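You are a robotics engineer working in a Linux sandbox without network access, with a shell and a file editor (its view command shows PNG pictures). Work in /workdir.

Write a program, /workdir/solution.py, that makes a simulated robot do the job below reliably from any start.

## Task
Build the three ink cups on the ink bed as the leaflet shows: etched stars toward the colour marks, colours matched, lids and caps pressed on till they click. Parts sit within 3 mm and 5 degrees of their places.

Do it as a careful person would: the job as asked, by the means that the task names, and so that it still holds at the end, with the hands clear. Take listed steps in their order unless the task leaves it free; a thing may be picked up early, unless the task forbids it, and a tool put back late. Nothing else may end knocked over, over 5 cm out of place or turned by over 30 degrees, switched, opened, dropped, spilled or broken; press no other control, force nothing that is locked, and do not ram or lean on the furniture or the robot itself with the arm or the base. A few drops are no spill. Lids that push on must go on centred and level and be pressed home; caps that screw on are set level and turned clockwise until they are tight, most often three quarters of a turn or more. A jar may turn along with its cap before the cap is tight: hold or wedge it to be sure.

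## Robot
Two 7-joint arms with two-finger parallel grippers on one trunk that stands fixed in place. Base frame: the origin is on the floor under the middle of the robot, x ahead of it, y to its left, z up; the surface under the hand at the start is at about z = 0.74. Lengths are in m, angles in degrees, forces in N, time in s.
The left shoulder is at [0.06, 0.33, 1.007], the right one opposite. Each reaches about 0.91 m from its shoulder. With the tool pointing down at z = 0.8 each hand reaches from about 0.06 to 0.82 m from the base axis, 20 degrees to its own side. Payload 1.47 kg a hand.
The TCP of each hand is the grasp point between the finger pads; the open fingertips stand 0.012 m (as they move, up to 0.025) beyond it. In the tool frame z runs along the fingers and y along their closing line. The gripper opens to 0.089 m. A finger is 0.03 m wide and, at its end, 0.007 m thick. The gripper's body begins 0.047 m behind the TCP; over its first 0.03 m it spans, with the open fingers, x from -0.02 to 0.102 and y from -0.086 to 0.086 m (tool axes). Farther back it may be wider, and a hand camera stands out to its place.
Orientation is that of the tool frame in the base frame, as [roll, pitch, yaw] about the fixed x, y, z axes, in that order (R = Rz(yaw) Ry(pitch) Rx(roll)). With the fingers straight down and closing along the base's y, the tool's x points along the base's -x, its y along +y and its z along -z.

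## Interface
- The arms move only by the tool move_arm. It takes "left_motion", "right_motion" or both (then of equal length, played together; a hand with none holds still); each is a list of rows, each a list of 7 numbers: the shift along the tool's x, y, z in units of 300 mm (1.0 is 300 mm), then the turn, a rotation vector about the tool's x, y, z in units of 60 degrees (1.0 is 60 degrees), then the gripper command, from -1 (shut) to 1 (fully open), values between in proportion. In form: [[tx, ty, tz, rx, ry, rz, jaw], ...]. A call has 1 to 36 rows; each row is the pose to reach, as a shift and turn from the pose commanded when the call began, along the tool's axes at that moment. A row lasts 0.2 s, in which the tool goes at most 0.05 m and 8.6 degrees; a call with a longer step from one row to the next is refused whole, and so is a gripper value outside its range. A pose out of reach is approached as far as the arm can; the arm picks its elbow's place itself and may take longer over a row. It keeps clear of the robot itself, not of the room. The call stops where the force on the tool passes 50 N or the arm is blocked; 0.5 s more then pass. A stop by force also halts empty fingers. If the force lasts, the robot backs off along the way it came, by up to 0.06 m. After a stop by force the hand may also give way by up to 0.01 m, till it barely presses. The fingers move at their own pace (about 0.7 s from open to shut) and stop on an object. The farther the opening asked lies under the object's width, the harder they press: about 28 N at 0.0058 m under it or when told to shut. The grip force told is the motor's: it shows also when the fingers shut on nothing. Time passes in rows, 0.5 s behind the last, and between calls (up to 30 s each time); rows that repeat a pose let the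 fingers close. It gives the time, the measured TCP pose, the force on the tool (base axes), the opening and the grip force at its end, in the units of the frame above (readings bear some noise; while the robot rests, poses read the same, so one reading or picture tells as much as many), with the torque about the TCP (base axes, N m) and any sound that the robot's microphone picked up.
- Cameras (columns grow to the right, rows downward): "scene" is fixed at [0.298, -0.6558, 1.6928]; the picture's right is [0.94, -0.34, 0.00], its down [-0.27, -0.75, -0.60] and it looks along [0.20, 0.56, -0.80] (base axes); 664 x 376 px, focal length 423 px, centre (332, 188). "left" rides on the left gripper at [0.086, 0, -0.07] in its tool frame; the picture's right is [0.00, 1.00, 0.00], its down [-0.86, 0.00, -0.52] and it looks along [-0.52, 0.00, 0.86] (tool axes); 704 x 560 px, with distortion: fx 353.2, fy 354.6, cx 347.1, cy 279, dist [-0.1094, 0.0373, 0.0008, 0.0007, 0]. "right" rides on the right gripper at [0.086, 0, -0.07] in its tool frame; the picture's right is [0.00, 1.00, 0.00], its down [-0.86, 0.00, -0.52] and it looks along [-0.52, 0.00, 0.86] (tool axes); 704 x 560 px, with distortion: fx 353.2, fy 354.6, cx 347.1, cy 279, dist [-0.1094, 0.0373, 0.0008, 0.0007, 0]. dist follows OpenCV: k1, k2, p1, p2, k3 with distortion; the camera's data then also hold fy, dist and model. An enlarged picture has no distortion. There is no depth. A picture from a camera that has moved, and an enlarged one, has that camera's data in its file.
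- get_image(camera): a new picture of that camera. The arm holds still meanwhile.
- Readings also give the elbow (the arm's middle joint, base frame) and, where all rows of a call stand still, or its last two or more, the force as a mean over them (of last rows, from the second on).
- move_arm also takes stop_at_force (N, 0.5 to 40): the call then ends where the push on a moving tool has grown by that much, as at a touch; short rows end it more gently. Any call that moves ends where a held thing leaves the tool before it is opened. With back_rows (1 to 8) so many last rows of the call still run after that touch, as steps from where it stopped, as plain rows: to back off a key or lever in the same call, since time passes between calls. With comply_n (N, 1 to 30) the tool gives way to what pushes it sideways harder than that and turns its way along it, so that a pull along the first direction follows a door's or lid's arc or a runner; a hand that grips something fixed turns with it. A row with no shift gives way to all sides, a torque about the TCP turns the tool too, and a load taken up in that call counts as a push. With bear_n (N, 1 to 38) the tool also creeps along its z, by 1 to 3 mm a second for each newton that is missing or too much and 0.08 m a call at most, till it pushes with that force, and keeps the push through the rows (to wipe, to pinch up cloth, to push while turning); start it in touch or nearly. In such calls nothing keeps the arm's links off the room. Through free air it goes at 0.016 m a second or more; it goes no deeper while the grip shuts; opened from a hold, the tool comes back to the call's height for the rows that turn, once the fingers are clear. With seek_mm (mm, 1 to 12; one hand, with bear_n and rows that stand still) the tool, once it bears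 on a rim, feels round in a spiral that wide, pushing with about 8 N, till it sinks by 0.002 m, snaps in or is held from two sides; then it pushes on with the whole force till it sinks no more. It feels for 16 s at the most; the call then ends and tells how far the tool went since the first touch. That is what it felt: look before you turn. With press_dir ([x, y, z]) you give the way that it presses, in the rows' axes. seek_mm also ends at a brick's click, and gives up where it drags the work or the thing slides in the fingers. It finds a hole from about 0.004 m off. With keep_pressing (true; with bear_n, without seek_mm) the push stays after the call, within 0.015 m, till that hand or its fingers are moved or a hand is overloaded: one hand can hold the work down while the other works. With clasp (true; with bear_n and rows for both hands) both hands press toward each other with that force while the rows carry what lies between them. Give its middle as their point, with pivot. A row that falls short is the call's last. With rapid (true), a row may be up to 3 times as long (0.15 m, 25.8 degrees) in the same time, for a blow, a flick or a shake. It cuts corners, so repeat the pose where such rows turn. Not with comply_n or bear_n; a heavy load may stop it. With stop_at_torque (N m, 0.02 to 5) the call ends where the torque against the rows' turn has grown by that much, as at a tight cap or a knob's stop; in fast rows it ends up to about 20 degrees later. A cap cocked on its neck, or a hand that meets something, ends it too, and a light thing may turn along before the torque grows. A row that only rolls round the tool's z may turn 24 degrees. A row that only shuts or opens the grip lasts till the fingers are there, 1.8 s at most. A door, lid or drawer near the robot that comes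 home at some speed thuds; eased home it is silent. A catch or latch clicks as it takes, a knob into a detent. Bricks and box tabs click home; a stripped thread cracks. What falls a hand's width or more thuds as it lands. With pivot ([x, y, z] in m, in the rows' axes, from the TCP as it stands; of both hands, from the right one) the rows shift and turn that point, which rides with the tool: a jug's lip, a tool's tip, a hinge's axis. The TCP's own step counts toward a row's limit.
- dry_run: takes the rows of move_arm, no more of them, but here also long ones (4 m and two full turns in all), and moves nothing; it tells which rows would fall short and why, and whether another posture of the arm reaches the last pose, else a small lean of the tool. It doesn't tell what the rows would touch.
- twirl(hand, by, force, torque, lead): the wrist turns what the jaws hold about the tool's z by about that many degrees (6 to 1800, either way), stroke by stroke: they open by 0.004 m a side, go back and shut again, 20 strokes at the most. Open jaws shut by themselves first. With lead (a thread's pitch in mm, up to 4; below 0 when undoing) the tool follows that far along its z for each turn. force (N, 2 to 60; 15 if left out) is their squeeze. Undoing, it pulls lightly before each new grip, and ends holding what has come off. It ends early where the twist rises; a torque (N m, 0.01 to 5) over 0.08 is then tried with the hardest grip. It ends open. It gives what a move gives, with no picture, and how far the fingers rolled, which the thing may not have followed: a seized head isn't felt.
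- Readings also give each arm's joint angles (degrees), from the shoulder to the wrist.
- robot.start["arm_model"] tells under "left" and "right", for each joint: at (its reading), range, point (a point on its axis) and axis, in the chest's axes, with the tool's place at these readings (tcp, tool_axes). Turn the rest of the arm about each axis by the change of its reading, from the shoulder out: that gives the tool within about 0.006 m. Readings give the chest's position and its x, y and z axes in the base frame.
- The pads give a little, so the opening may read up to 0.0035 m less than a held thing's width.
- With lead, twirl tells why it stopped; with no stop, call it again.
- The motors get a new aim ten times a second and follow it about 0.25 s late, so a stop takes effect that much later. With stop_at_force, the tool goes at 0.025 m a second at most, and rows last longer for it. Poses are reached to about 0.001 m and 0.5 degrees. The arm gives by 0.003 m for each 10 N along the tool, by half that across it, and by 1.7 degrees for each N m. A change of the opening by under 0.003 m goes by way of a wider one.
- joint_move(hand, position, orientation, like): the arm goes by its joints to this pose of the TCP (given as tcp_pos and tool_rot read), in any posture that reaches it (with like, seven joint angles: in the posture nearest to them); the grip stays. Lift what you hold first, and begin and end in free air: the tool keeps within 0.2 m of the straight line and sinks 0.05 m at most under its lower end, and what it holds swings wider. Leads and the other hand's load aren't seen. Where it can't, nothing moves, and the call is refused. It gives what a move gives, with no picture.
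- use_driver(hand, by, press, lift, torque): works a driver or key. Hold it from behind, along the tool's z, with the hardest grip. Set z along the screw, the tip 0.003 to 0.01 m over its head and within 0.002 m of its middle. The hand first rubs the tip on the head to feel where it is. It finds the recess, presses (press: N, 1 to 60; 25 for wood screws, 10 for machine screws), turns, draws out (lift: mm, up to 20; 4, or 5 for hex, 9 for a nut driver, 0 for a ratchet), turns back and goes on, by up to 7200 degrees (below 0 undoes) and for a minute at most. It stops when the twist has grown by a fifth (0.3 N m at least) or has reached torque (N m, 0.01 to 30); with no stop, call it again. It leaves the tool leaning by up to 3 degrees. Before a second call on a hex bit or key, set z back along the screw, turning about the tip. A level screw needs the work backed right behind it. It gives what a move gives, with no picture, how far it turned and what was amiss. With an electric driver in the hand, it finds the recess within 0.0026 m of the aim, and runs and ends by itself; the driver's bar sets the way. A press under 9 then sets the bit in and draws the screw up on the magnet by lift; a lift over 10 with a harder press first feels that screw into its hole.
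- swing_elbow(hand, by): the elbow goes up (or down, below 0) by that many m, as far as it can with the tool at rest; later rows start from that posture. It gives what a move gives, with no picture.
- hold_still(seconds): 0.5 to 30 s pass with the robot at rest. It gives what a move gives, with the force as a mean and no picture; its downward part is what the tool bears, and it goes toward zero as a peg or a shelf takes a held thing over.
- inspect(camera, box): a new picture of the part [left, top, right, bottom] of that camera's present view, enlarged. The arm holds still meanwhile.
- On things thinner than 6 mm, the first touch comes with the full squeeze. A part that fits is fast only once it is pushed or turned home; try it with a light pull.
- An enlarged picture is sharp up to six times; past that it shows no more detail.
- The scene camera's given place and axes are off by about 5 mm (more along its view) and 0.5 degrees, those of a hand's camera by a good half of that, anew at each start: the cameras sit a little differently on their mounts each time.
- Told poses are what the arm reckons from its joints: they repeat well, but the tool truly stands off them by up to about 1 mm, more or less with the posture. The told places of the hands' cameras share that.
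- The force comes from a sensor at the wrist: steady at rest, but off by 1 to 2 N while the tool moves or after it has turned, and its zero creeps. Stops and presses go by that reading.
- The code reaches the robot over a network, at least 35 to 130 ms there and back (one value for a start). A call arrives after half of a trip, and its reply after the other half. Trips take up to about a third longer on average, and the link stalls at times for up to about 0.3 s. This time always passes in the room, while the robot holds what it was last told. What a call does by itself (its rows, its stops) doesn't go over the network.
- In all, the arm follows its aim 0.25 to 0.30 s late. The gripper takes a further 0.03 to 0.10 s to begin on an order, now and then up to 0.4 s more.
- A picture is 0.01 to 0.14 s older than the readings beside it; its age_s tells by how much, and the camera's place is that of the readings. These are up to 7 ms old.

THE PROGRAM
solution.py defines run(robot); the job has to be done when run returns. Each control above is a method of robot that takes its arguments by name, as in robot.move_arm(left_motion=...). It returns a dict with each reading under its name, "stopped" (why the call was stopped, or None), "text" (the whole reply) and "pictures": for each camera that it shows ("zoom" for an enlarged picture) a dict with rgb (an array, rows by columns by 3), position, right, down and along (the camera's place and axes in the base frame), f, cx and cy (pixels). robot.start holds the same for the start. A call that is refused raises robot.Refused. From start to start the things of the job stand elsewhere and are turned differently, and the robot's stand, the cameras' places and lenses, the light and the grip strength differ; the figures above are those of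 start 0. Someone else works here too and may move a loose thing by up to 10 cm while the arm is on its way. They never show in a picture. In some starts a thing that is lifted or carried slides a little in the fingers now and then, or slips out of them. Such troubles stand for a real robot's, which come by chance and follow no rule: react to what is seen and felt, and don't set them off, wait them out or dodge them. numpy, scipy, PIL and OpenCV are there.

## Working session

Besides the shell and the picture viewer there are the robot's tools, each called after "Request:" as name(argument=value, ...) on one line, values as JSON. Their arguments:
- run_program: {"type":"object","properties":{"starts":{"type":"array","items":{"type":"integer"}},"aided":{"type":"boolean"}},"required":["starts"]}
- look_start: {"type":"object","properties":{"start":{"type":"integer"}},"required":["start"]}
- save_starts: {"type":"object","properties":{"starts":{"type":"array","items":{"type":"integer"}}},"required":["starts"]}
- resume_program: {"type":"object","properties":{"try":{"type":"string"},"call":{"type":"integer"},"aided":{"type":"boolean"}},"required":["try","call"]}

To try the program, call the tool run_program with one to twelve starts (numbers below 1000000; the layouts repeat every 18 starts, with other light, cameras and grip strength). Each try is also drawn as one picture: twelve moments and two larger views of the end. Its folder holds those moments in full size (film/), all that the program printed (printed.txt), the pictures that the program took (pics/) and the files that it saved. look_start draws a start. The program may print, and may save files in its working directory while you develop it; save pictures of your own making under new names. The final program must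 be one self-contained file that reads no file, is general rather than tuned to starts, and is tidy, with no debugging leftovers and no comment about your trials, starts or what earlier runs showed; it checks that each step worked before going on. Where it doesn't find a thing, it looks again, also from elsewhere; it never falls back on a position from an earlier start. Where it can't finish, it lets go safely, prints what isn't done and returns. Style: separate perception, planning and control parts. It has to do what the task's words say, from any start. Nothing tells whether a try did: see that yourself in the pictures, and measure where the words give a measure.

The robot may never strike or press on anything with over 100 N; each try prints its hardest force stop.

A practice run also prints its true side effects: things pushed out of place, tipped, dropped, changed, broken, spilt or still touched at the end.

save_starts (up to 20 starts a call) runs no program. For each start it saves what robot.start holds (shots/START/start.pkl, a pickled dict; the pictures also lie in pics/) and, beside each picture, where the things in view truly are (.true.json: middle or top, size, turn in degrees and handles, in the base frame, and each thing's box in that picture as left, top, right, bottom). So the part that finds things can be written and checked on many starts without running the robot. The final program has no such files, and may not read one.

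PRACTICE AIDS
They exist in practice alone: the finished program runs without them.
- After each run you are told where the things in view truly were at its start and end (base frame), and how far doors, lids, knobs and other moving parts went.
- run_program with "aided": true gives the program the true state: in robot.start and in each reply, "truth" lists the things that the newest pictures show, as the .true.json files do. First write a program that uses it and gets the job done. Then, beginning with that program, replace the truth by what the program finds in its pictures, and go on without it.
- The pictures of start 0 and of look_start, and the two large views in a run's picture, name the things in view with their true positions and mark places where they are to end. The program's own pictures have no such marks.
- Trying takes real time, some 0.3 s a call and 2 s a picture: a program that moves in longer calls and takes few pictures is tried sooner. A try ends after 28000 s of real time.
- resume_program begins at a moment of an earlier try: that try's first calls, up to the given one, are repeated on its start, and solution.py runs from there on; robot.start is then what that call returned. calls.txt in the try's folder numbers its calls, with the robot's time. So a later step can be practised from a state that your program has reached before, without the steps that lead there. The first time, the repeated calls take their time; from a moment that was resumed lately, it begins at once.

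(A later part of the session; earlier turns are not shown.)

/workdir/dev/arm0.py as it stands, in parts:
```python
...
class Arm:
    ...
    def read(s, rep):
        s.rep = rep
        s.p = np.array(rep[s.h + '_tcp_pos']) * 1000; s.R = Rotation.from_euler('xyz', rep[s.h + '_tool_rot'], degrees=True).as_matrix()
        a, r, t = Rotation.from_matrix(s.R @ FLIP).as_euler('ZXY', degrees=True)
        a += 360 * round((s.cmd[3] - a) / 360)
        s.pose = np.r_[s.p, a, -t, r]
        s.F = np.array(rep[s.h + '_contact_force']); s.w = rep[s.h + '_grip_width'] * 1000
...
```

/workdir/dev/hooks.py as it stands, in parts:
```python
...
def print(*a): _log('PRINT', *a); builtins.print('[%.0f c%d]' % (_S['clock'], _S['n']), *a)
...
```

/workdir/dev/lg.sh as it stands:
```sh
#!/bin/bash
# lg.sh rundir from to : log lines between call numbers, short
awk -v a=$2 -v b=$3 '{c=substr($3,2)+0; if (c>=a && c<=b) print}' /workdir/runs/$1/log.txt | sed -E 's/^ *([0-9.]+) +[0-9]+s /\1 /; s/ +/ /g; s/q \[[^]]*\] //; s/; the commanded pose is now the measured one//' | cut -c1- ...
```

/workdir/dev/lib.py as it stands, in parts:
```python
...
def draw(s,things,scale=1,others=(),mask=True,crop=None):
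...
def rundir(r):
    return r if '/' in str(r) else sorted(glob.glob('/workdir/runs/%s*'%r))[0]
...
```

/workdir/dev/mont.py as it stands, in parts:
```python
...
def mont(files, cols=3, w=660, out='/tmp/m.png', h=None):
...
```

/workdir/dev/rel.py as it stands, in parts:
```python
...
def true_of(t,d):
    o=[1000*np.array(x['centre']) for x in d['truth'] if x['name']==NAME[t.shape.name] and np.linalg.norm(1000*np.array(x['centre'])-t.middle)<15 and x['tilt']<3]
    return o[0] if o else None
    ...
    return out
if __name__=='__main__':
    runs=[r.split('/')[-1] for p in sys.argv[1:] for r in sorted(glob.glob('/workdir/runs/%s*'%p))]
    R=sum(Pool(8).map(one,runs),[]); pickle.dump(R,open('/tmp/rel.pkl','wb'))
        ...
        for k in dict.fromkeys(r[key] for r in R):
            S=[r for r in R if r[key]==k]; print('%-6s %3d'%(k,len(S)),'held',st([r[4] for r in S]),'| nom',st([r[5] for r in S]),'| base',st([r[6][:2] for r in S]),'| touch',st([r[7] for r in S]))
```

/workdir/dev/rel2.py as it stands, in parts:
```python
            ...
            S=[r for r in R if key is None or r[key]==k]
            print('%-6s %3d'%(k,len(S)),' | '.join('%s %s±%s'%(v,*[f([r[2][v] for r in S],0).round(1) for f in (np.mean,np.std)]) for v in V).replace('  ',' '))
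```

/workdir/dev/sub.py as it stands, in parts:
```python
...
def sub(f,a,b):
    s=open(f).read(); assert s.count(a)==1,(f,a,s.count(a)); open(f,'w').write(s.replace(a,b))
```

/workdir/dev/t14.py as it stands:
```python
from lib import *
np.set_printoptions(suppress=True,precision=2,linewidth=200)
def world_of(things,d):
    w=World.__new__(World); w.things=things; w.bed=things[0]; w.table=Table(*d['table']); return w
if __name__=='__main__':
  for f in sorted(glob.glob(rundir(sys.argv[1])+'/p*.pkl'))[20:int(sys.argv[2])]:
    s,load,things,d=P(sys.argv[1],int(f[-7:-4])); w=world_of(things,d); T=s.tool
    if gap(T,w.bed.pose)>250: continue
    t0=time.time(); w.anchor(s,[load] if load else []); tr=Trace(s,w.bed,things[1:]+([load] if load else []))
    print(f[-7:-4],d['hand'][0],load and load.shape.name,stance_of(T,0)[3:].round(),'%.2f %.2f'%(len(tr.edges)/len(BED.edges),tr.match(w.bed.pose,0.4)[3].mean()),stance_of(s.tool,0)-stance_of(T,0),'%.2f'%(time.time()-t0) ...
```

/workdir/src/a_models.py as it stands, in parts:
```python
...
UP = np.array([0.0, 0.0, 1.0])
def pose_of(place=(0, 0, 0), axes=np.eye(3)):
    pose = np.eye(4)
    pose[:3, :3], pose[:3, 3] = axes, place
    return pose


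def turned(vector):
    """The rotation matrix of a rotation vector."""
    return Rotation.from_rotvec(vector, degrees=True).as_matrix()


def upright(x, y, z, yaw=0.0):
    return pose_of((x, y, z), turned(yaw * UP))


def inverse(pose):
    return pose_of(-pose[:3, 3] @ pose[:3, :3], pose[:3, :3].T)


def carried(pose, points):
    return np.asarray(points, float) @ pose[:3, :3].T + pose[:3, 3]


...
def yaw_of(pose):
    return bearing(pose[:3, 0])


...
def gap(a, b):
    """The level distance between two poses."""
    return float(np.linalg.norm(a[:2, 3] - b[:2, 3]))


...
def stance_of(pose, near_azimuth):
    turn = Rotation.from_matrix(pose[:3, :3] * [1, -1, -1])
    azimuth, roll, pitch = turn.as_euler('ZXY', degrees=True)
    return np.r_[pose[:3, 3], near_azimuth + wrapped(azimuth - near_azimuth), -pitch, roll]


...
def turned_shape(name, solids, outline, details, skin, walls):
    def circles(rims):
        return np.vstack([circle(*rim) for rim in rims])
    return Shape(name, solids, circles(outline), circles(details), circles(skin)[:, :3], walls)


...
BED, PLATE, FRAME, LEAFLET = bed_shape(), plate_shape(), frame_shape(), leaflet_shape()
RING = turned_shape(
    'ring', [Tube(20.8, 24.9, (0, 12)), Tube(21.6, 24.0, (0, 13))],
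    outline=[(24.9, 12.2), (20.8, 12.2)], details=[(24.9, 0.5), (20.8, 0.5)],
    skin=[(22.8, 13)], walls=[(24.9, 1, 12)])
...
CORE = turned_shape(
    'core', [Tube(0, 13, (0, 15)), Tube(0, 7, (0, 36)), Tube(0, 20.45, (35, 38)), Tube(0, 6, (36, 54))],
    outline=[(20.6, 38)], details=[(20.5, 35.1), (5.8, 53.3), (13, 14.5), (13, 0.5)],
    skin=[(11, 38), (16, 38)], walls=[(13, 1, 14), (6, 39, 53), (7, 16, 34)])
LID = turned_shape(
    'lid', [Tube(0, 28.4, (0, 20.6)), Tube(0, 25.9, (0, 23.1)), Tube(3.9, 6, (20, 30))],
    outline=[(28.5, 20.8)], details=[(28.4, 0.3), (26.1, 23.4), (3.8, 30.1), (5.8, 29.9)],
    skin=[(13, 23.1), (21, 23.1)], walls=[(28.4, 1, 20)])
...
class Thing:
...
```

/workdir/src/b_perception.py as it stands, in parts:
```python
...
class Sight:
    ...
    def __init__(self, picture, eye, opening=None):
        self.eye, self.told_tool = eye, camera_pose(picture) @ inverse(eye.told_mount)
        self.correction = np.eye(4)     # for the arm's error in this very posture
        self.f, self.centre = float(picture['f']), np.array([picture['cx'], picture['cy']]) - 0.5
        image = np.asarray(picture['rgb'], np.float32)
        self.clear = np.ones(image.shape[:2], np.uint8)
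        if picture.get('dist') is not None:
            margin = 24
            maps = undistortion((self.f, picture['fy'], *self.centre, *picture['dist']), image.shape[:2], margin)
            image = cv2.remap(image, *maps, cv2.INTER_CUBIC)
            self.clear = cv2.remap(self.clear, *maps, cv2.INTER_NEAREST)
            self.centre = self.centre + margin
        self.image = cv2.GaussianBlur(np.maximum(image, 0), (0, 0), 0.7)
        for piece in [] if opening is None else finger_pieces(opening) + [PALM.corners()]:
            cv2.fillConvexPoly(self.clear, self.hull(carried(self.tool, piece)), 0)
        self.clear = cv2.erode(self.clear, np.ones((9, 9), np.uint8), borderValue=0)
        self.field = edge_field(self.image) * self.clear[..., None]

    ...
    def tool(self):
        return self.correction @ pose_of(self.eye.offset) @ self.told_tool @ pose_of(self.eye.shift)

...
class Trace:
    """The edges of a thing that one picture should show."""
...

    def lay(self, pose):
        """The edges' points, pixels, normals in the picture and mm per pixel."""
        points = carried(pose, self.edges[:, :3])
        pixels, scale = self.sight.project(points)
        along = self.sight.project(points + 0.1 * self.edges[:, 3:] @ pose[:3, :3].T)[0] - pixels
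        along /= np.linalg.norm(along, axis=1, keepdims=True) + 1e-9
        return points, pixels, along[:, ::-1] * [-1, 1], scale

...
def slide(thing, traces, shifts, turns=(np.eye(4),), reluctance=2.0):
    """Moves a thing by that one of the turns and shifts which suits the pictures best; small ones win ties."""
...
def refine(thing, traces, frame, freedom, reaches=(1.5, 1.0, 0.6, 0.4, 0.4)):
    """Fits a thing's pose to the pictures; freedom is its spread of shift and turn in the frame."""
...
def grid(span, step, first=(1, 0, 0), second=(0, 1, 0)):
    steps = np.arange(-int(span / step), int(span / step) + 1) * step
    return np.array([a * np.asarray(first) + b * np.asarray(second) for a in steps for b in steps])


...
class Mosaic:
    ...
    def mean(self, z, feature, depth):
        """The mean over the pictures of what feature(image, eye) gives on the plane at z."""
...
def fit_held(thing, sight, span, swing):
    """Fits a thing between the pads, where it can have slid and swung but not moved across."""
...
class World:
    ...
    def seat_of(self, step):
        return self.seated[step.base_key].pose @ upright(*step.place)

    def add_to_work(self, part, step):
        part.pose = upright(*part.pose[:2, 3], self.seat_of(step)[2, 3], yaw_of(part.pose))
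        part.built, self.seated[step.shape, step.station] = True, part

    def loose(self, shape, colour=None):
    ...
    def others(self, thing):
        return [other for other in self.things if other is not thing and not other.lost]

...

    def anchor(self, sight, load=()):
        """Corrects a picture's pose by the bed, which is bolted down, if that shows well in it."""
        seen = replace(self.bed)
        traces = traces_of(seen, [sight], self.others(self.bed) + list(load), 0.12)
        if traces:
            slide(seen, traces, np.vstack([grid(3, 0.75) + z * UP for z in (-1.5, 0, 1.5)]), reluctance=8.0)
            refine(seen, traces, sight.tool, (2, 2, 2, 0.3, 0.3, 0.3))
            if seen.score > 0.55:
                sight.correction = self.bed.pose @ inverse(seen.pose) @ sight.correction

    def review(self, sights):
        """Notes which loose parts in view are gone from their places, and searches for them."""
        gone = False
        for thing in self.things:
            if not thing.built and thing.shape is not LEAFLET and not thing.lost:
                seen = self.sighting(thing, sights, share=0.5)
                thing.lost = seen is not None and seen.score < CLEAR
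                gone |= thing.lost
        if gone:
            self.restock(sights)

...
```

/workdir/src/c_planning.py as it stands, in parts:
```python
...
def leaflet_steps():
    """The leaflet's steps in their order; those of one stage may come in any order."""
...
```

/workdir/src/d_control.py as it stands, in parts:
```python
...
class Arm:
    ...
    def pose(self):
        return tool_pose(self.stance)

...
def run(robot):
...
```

```bash
cd /workdir; cat runs/021*/log.txt | grep seek_mm | sed -E "s/.*dt[0-9.]+ //; s/ err .*//; s/-?[0-9]+\.[0-9]+/N/g; s/left|right/H/g" | sort | uniq -c | sort -rn | cut -c1-420 | head; dev/lg.sh 021_start5 0 100 420 | grep -E "insert|INSERT|bear_n|STOP" | head -20; grep -h -m3 -A3 "seek" runs/021_start5/calls.txt | cut -c1-400
```

```text
     79 STOP ['the H tool went since the first touch: [N, N, N]', 'stopped in row 3 (H hand): it sank and bears again, or is held from two sides; the commanded pose is now the measured one']
     32  ['the H tool went since the first touch: [N, N, N]']
     14 STOP ['the H tool went since the first touch: [N, N, N]', 'heard: snap', 'stopped in row 3 (H hand): it sank and bears again, or is held from two sides; the commanded pose is now the measured one']
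      8 STOP ['the H tool went since the first touch: [N, N, N]', 'heard: snap', 'stopped in row 3 (H hand): it sank and bears again, or is held from two sides; the commanded pose is now the measured one'] 
      1 STOP ['the H tool went since the first touch: [N, N, N]', 'stopped in row 3 (H hand): it sank and bears again, or is held from two sides; the commanded pose is now the measured one'] 
99.0 c53 insert [ 648.2 -188.2 780.3 0. 0. -0. ]
102.7 c55 r 6 {'stop_at_force': 4.0} [ 647.7 -188.1 783.8 -0.2 -0.1 0.1] dev [-0.5 0.1 6.4] w55.9 F [ 0.4 -0.3 -3.7] e1188 dt1.7 STOP err [ 0.7 -1. -1.5] tilt 0
104.9 c56 r 8 {'bear_n': 5} [ 648.1 -188.1 783.7 -0.2 0.1 0.1] dev [-0. 0.2 -0.1] w55.9 F [ 0.2 -0.3 2.1] e1188 dt2.2 err [ 0.2 -1. -1.6] tilt 0
119.3 c57 r 3 {'bear_n': 7, 'seek_mm': 4} [ 650.2 -189.4 781.5 0.1 3. -0. ] dev [ 2.1 -1.3 -2.2] w55.9 F [-1.1 0.2 -0.2] e1189 dt14.4 STOP ['the right tool went since the first touch: [0.0021, -0.0011, -0.0023]', 'stopped in row 3 (right hand): it sank and bears again, or is held from two sides'] err [ 0.3 -1.3 -1.7] tilt 2
119.3 c57 INSERTED plate True off [ 2.1 -1.2 1.2 0.1 3. -0. ] lean 0 dt 20.3
139.6 c68 insert [ 646. -100.1 781.6 -0.1 10.2 -0. ]
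143.6 c70 l 6 {'stop_at_force': 4.0} [646.5 -99.9 785.8 0.1 10. -0. ] dev [0.5 0.2 7.2] w55.9 F [ 0.2 0. -2. ] e1093 dt1.9 STOP err [-0.4 -0.9 -0.7] tilt 0
145.8 c71 l 8 {'bear_n': 5} [646.1 -99.6 785.6 0. 10.2 0.3] dev [ 0. 0.6 -0.2] w55.9 F [ 1.9 -1.5 0.5] e1093 dt2.2 err [-0.7 -0.5 -0.9] tilt 0
155.7 c72 l 3 {'bear_n': 7, 'seek_mm': 4} [ 645.6 -100.8 781.8 0.8 11.8 -0.2] dev [-0.5 -1.2 -3.8] w55.9 F [ 1.2 -1.1 -0.8] e1099 dt9.9 STOP ['the left tool went since the first touch: [-0.0004, -0.001, -0.004]', 'stopped in row 3 (left hand): it sank and bears again, or is held from two sides'] err [-0.6 -0.9 -0.6] tilt 0
155.7 c72 INSERTED plate True off [-0.4 -0.7 0.2 0.9 1.6 -0.2] lean 10 dt 16.1
175.6 c82 insert [648.8 -12.2 779.2 0.1 0. -0. ]
179.3 c84 l 5 {'stop_at_force': 4.0} [649.6 -12.1 779.1 0.2 0.2 -0.2] dev [0.8 0.1 2.9] w55.9 F [ 0.2 -0.2 -3.2] e1110 dt1.8 STOP err [ 0.1 -0.1 -1. ] tilt 0
179.3 c84 INSERTED plate True off [ 0.8 0.1 -0.1 0.1 0.1 -0.2] lean 0 dt 3.7
200.3 c95 insert [ 705.6 -103.8 801.9 90. 9.4 0. ]
204.1 c97 r 9 {'stop_at_force': 4.0} [ 706.3 -103.7 816.2 90.1 9.7 0.2] dev [ 0.6 0.1 17.3] w4.9 F [-0.1 -0.1 -1.7] e1136 dt1.7 STOP err [ 0.1 -1.5 -0.5] tilt 0
206.3 c98 r 8 {'bear_n': 5} [ 706.5 -104.1 813.6 90.2 9.9 0.1] dev [ 1.1 -0.3 -2.6] w4.9 F [ 1.4 -1.9 2.6] e1135 dt2.2 err [-0.3 -1.7 -0.2] tilt 1
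212.8 c99 r 3 {'bear_n': 7, 'seek_mm': 4} [ 707.9 -102. 804.7 89.8 5.2 0.1] dev [ 1.4 2.2 -8.8] w4.9 F [ 0.7 -0.8 0.7] e1122 dt6.5 STOP ['the right tool went since the first touch: [0.0014, 0.0022, -0.0087]', 'stopped in row 3 (right hand): it sank and bears again, or is held from two sides'] err [-1.1 -1.1 -0.2] tilt 1
212.8 c99 INSERTED frame True off [ 2.2 1.9 2.9 -0.1 -4.2 0. ] lean 9 dt 12.5
```

```bash
cd /workdir/dev; cat sub.py; cp -r ../src /tmp/src_021; python3 - <<'E'
from sub import *
# --- perception
sub(B,'''        self.correction = np.eye(4)     # for the arm's error in this very posture
''','')
sub(B,"return self.correction @ pose_of(self.eye.offset)","return pose_of(self.eye.offset)")
sub(B,'''    def lay(self, pose):
        """The edges' points''','''    def rebase(self, pose):
        """Takes the edges into the frame in which the thing has this pose."""
        self.edges = np.c_[carried(pose, self.edges[:, :3]), self.edges[:, 3:] @ pose[:3, :3].T]
        return self

    def lay(self, pose):
        """The edges' points''')
sub(B,'''        part.pose = upright(*part.pose[:2, 3], self.seat_of(step)[2, 3], yaw_of(part.pose))
        part.built, self.seated[step.shape, step.station] = True, part
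''','''        part.pose, part.built, part.lost = self.seat_of(step), True, False
        self.seated[step.shape, step.station] = part
''')
s=open(B).read()
a=s.index("    def anchor(self"); b=s.index("    def review(self")
s=s[:a]+'''    def seat_shown(self, step, sight, part):
        """A step's seat in one picture: as all that is built shows it, and then as its base does close by."""
        seat, base, hiding = Thing(step.shape, self.seat_of(step)), self.seated[step.base_key], self.others(part) + [part]
        traces = {thing: Trace(sight, thing, hiding).rebase(inverse(seat.pose) @ thing.pose)
                  for thing in self.seated.values()}
        whole, near = [trace for trace in traces.values() if len(trace.edges)], traces[base]
        if whole:
            slide(seat, whole, grid(3, 0.5))
            refine(seat, whole, seat.pose, (2, 2, 0.001, 0.001, 0.001, 0.3), (1.0, 0.6, 0.4))
        close = np.linalg.norm(near.edges[:, :2], axis=1) < step.shape.radius + 25
        if close.sum() > 15:
            near.edges = near.edges[close]
            slide(seat, [near], grid(1.5, 0.5), reluctance=5.0)
            refine(seat, [near], seat.pose, (1, 1, 0.001, 0.001, 0.001, 0.001 if step.shape.is_round else 0.3),
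                   (0.6, 0.4, 0.4))
        return seat.pose

'''+s[b:]
open(B,'w').write(s)
E
cat > rel3.py <<'E'
from rel import *
STEPS=[st for stage in leaflet_steps() for st in stage]
def nominal(things,d):
    w=world_of(things,d); w.seated={(BED,None):w.bed}
    for st in STEPS:
        if st.base_key not in w.seated: continue
        seat=w.seat_of(st)
        for t in things:
            if t.built and t.shape is st.shape and gap(t.pose,seat)<15: w.add_to_work(t,st)
    return w
def one(run):
    out=[]; L=open(rundir(run)+'/log.txt').read().split('\n'); done=set()
    for i,l in enumerate(L):
        if '  insert [' not in l: continue
        n=[int(x.split()[-1]) for x in L[:i] if 'picture' in x][-1]
        s,load,things,d=P(run,n); w=nominal(things,d)
        if not fit_held(load,s,6,9): continue
        st=min([st for st in STEPS if st.shape is load.shape and st.base_key in w.seated],key=lambda st:gap(w.seat_of(st),load.pose))
        if st in done: continue
        done.add(st)
        th=true_of(load,d); b=w.seated[st.base_key]
        tb=np.r_[np.round(w.bed.pose[:2,3]/50)*50,756]-b.pose[:3,3]+b.middle if b.shape is BED else true_of(b,d)
        if th is None or tb is None: continue
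        t0=time.time(); seat=w.seat_shown(st,s,load); dt=time.time()-t0
        A=turned(stance_of(s.tool,0)[3]*UP); sh=(seat-w.seat_of(st))[:3,3]
        e=((load.middle-b.middle-sh)-(th-tb))@A; e0=((load.middle-b.middle)-(th-tb))@A
        out.append((load.shape.name,run[-2:],{'shown':e,'blind':e0},n,dt))
    return out
if __name__=='__main__':
    runs=[r.split('/')[-1] for p in sys.argv[1:] for r in sorted(glob.glob('/workdir/runs/%s*'%p))]
    R=sum(Pool(2).map(one,runs),[])
    for key in (0,1,None):
        for k in dict.fromkeys(r[key] for r in R) if key is not None else ['all']:
            S=[r for r in R if key is None or r[key]==k]
            print('%-6s %3d'%(k,len(S)),' | '.join('%s %s±%s'%(v,*[f([r[2][v] for r in S],0).round(1) for f in (np.mean,np.std)]) for v in S[0][2]).replace('  ',' '))
    print([(r[0],r[1],r[3],r[2]['shown'].round(1)) for r in R if abs(r[2]['shown'][:2]).max()>1.4], np.mean([r[4] for r in R]))
E
OMP_NUM_THREADS=1 python3 rel3.py 021
```

```text
A='/workdir/src/a_models.py'; B='/workdir/src/b_perception.py'; C='/workdir/src/c_planning.py'; D='/workdir/src/d_control.py'; H='/workdir/dev/hooks.py'
def sub(f,a,b):
    s=open(f).read(); assert s.count(a)==1,(f,a,s.count(a)); open(f,'w').write(s.replace(a,b))
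plate   24 shown [-0.2 -0.2 0.1]±[0.3 0.4 0.5] | blind [-0. -0.2 0.1]±[0.4 0.4 0.5]
frame    8 shown [-0. -0.1 0.6]±[0.7 0.6 0.7] | blind [ 0.1 -0.  0.6]±[0.6 0.3 0.7]
ring    22 shown [0.5 0.3 0.6]±[0.6 0.5 0.7] | blind [0.5 0. 0.6]±[0.7 0.5 0.7]
barrel  18 shown [-0.2 -0. -0.2]±[0.6 0.6 0.5] | blind [ 0. -0.2 -0.2]±[0.6 0.7 0.5]
core    16 shown [-0.7 0. -0.1]±[0.5 0.6 1.1] | blind [-1.  0.3 -0.1]±[0.9 1.1 1.1]
lid     14 shown [-0.2 0.1 -0.2]±[0.5 0.6 0.8] | blind [-0.2 0.3 -0.2]±[1.1 1.1 0.8]
t0      16 shown [-0.1 0.  0.1]±[0.7 0.5 0.6] | blind [-0.2 0.4 0.1]±[0.6 0.7 0.6]
t1      10 shown [-0.1 0.3 0.2]±[0.8 0.5 0.4] | blind [-0.1 -0.4 0.2]±[1.2 0.6 0.4]
10      16 shown [0.3 0.2 0.8]±[0.5 0.5 0.9] | blind [ 0.2 -0.1 0.8]±[0.9 0.6 0.9]
12      15 shown [-0.3 -0.1 -0.4]±[0.6 0.5 0.4] | blind [-0. -0.2 -0.4]±[0.7 0.9 0.4]
t2      16 shown [-0.2 -0.2 0.2]±[0.6 0.6 1.1] | blind [-0.4 -0.2 0.2]±[1.1 0.8 1.1]
t3      16 shown [-0.1 0. -0.1]±[0.6 0.6 0.6] | blind [ 0.2 0.2 -0.1]±[0.8 0.9 0.6]
t5       5 shown [ 0.2 -0.1 -0.1]±[0.5 0.5 0.7] | blind [ 0.1 0.4 -0.1]±[0.4 0.4 0.7]
t7       8 shown [-0.2 0.1 0. ]±[0.5 0.5 0.4] | blind [-0.2 -0.3 0. ]±[0.5 0.4 0.4]
all    102 shown [-0.1 0.  0.1]±[0.6 0.6 0.8] | blind [-0.1 0.  0.1]±[0.9 0.8 0.8]
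[('core', 't0', 58, array([-1.5,  1.2, -1. ])), ('ring', '10', 32, array([1.5, 0.1, 2.1])), ('barrel', 't2', 53, array([-1.2, -1.9,  0.7]))] 0.08013797975053974
```

```bash
cd /workdir; python3 - <<'E'
import re,glob,numpy as np
np.set_printoptions(suppress=True,linewidth=200,precision=2)
R={}
for f in sorted(glob.glob('runs/021*/log.txt')):
    first=False
    for l in open(f):
        if '  take ' in l: first=True
        m=re.search(r'held (?:\w+ )?(\w+) True ([\d.]+) \[([^]]*)\]',l)
        if m and first:
            first=False; R.setdefault(m.group(1),[]).append(np.r_[float(m.group(2)),np.array(m.group(3).split(),float)])
for k,v in R.items():
    v=np.array(v); print('%-7s'%k,len(v),'med',np.median(v,0),'mad',1.48*np.median(abs(v-np.median(v,0)),0),'max',abs(v).max(0))
E
```

```text
plate   25 med [ 0.87 -0.1   0.   -0.1   0.   -0.1   0.  ] mad [0.03 0.59 0.   0.3  0.   0.15 0.15] max [0.94 1.4  0.1  1.1  0.1  1.5  0.2 ]
frame   9 med [ 0.81  0.4  -0.1  -0.2   0.    0.   -0.1 ] mad [0.03 0.74 0.15 0.59 0.15 0.44 0.  ] max [0.86 1.5  0.3  0.8  0.1  0.8  0.2 ]
ring    37 med [ 0.7  0.6  0.   0.   0.  -0.3  0. ] mad [0.06 1.18 0.15 0.59 0.   0.3  0.  ] max [0.8 2.5 0.2 2.3 0.  4.2 0. ]
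barrel  30 med [ 0.73  0.35  0.   -0.4   0.   -0.25  0.  ] mad [0.04 0.67 0.   0.74 0.   0.22 0.  ] max [0.89 2.8  0.1  6.3  0.1  2.   0.  ]
core    23 med [ 0.56 -0.6   0.    0.    0.    0.    0.  ] mad [0.06 0.89 0.15 0.89 0.   0.3  0.  ] max [0.67 2.4  0.2  2.5  0.1  0.4  0.  ]
lid     16 med [ 0.69 -0.5   0.   -0.1   0.    0.15  0.  ] mad [0.02 0.74 0.   0.44 0.   0.37 0.  ] max [0.92 1.5  0.1  0.7  0.1  0.5  0.  ]
cap     11 med [ 0.74 -0.2   0.    0.    0.   -0.1   0.  ] mad [0.03 0.59 0.   0.89 0.   0.15 0.  ] max [0.97 1.9  0.1  1.3  0.   0.2  0.  ]
```

```bash
cd /workdir/dev; cat > hv.py <<'E'
from rel3 import *
def held_pics(runs,name):
    for run in runs:
        L=open(rundir(run)+'/log.txt').read().split('\n'); n=0
        for l in L:
            if 'picture' in l: n=int(l.split()[-1])
            if re.search(r'held (\w+ )?%s True'%name,l): yield run,n
if __name__=='__main__':
    ims=[]
    for name in sys.argv[1:]:
        for run,n in [x for r in ('021_start0','021_start2','021_start3') for x in list(held_pics([r],name))[1:2]]:
            s,load,things,d=P(run,n); fit_held(load,s,6,9); ims.append(cv2.resize(draw(s,[load],4,mask=False,crop=30),(600,600)))
    mont(ims,3,600,'/tmp/m.png')
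E
python3 hv.py ring core
```

```text
(no output)
```

View /tmp/m.png

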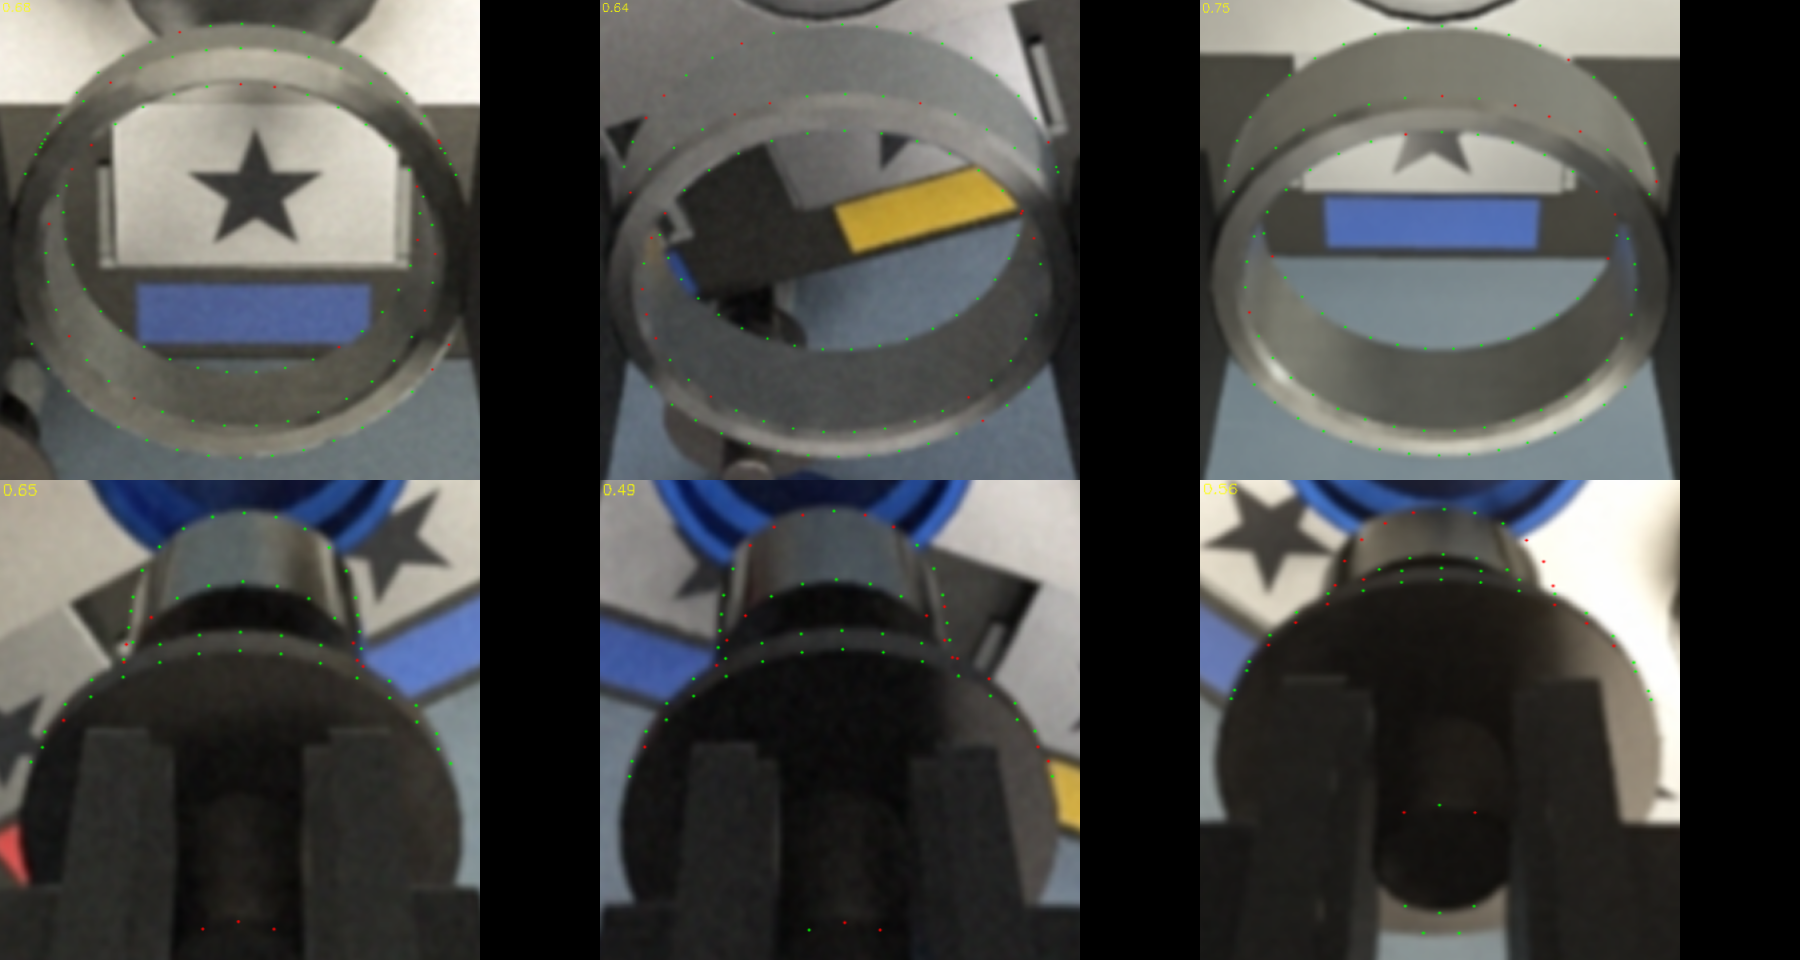

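```bash
cd /workdir/dev; cat > hb.py <<'E'
from hv import *
def firsts(name):
    for run in [r.split('/')[-1] for r in sorted(glob.glob('/workdir/runs/021*'))]:
        n=0; first=False
        for l in open(rundir(run)+'/log.txt'):
            if 'picture' in l: n=int(l.split()[-1])
            if '  take ' in l: first=True
            if first and re.search(r'held (\w+ )?%s True'%name,l): first=False; yield run,n
def bias(D,shape):
    out=[]
    for s,load,d in D:
        t=Thing(shape,load.pose); fit_held(t,s,6,9); A=turned(stance_of(s.tool,0)[3]*UP)
        out.append(np.r_[(t.pose-load.pose)[:3,3]@A,t.score])
    out=np.array(out); return '%s mad %s'%(np.median(out,0),1.48*np.median(abs(out-np.median(out,0)),0))
def var(sh,outline,details,walls): return turned_shape(sh.name,sh.solids,outline,details,[(3,3)],walls)
def data(name): return [(s,l,d) for s,l,_,d in (P(*x) for x in firsts(name))]
D=data('core')
for r,rb in((20.6,13),(20.3,13),(20.3,12.8),(20.1,12.8)): print('core',r,rb,bias(D,var(CORE,[(r,38)],[(r-.1,35.1),(5.8,53.3),(rb,14.5),(rb,.5)],[(13,1,14),(6,39,53),(7,16,34)])))
D=data('ring')
for ro,ri,zt,zb in((24.9,20.8,12.2,.5),(25.05,20.9,12.2,.5),(24.9,20.8,12.6,.5),(24.9,20.8,12.6,.1),(24.9,20.8,12.2,.1),(24.9,21,12.2,.5)): print('ring',ro,ri,zt,zb,bias(D,var(RING,[(ro,zt),(ri,zt)],[(ro,zb),(ri,zb)],[(24.9,1,12)])))
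D=data('lid')
for r in(28.5,28.3): print('lid',r,bias(D,var(LID,[(r,20.8)],[(r-.1,.3),(26.1,23.4),(3.8,30.1),(5.8,29.9)],[(28.4,1,20)])))
E
OMP_NUM_THREADS=1 python3 hb.py
```

```text
core 20.6 13 [-0.53 -0.04 -0.01  0.56] mad [0.78 0.19 0.88 0.05]
core 20.3 13 [-0.14 -0.04  0.58  0.53] mad [0.48 0.19 0.84 0.06]
core 20.3 12.8 [-0.02 -0.05  0.58  0.55] mad [0.67 0.19 0.82 0.06]
core 20.1 12.8 [0.02 0.01 0.03 0.5 ] mad [0.46 0.15 0.91 0.06]
ring 24.9 20.8 12.2 0.5 [ 0.46  0.05 -0.01  0.7 ] mad [1.18 0.09 0.57 0.06]
ring 25.05 20.9 12.2 0.5 [ 0.29  0.04 -0.25  0.7 ] mad [1.39 0.09 0.49 0.06]
ring 24.9 20.8 12.6 0.5 [ 0.25  0.02 -0.17  0.63] mad [1.14 0.08 0.83 0.05]
ring 24.9 20.8 12.6 0.1 [ 0.1   0.03 -0.68  0.56] mad [1.62 0.09 0.89 0.04]
ring 24.9 20.8 12.2 0.1 [ 0.33  0.03 -0.05  0.64] mad [1.26 0.09 0.67 0.06]
ring 24.9 21 12.2 0.5 [ 0.4   0.05 -0.14  0.7 ] mad [1.13 0.09 0.46 0.06]
lid 28.5 [-0.52  0.04  0.03  0.69] mad [0.8  0.04 0.27 0.03]
lid 28.3 [-0.28  0.04  0.16  0.67] mad [0.83 0.05 0.28 0.04]
```

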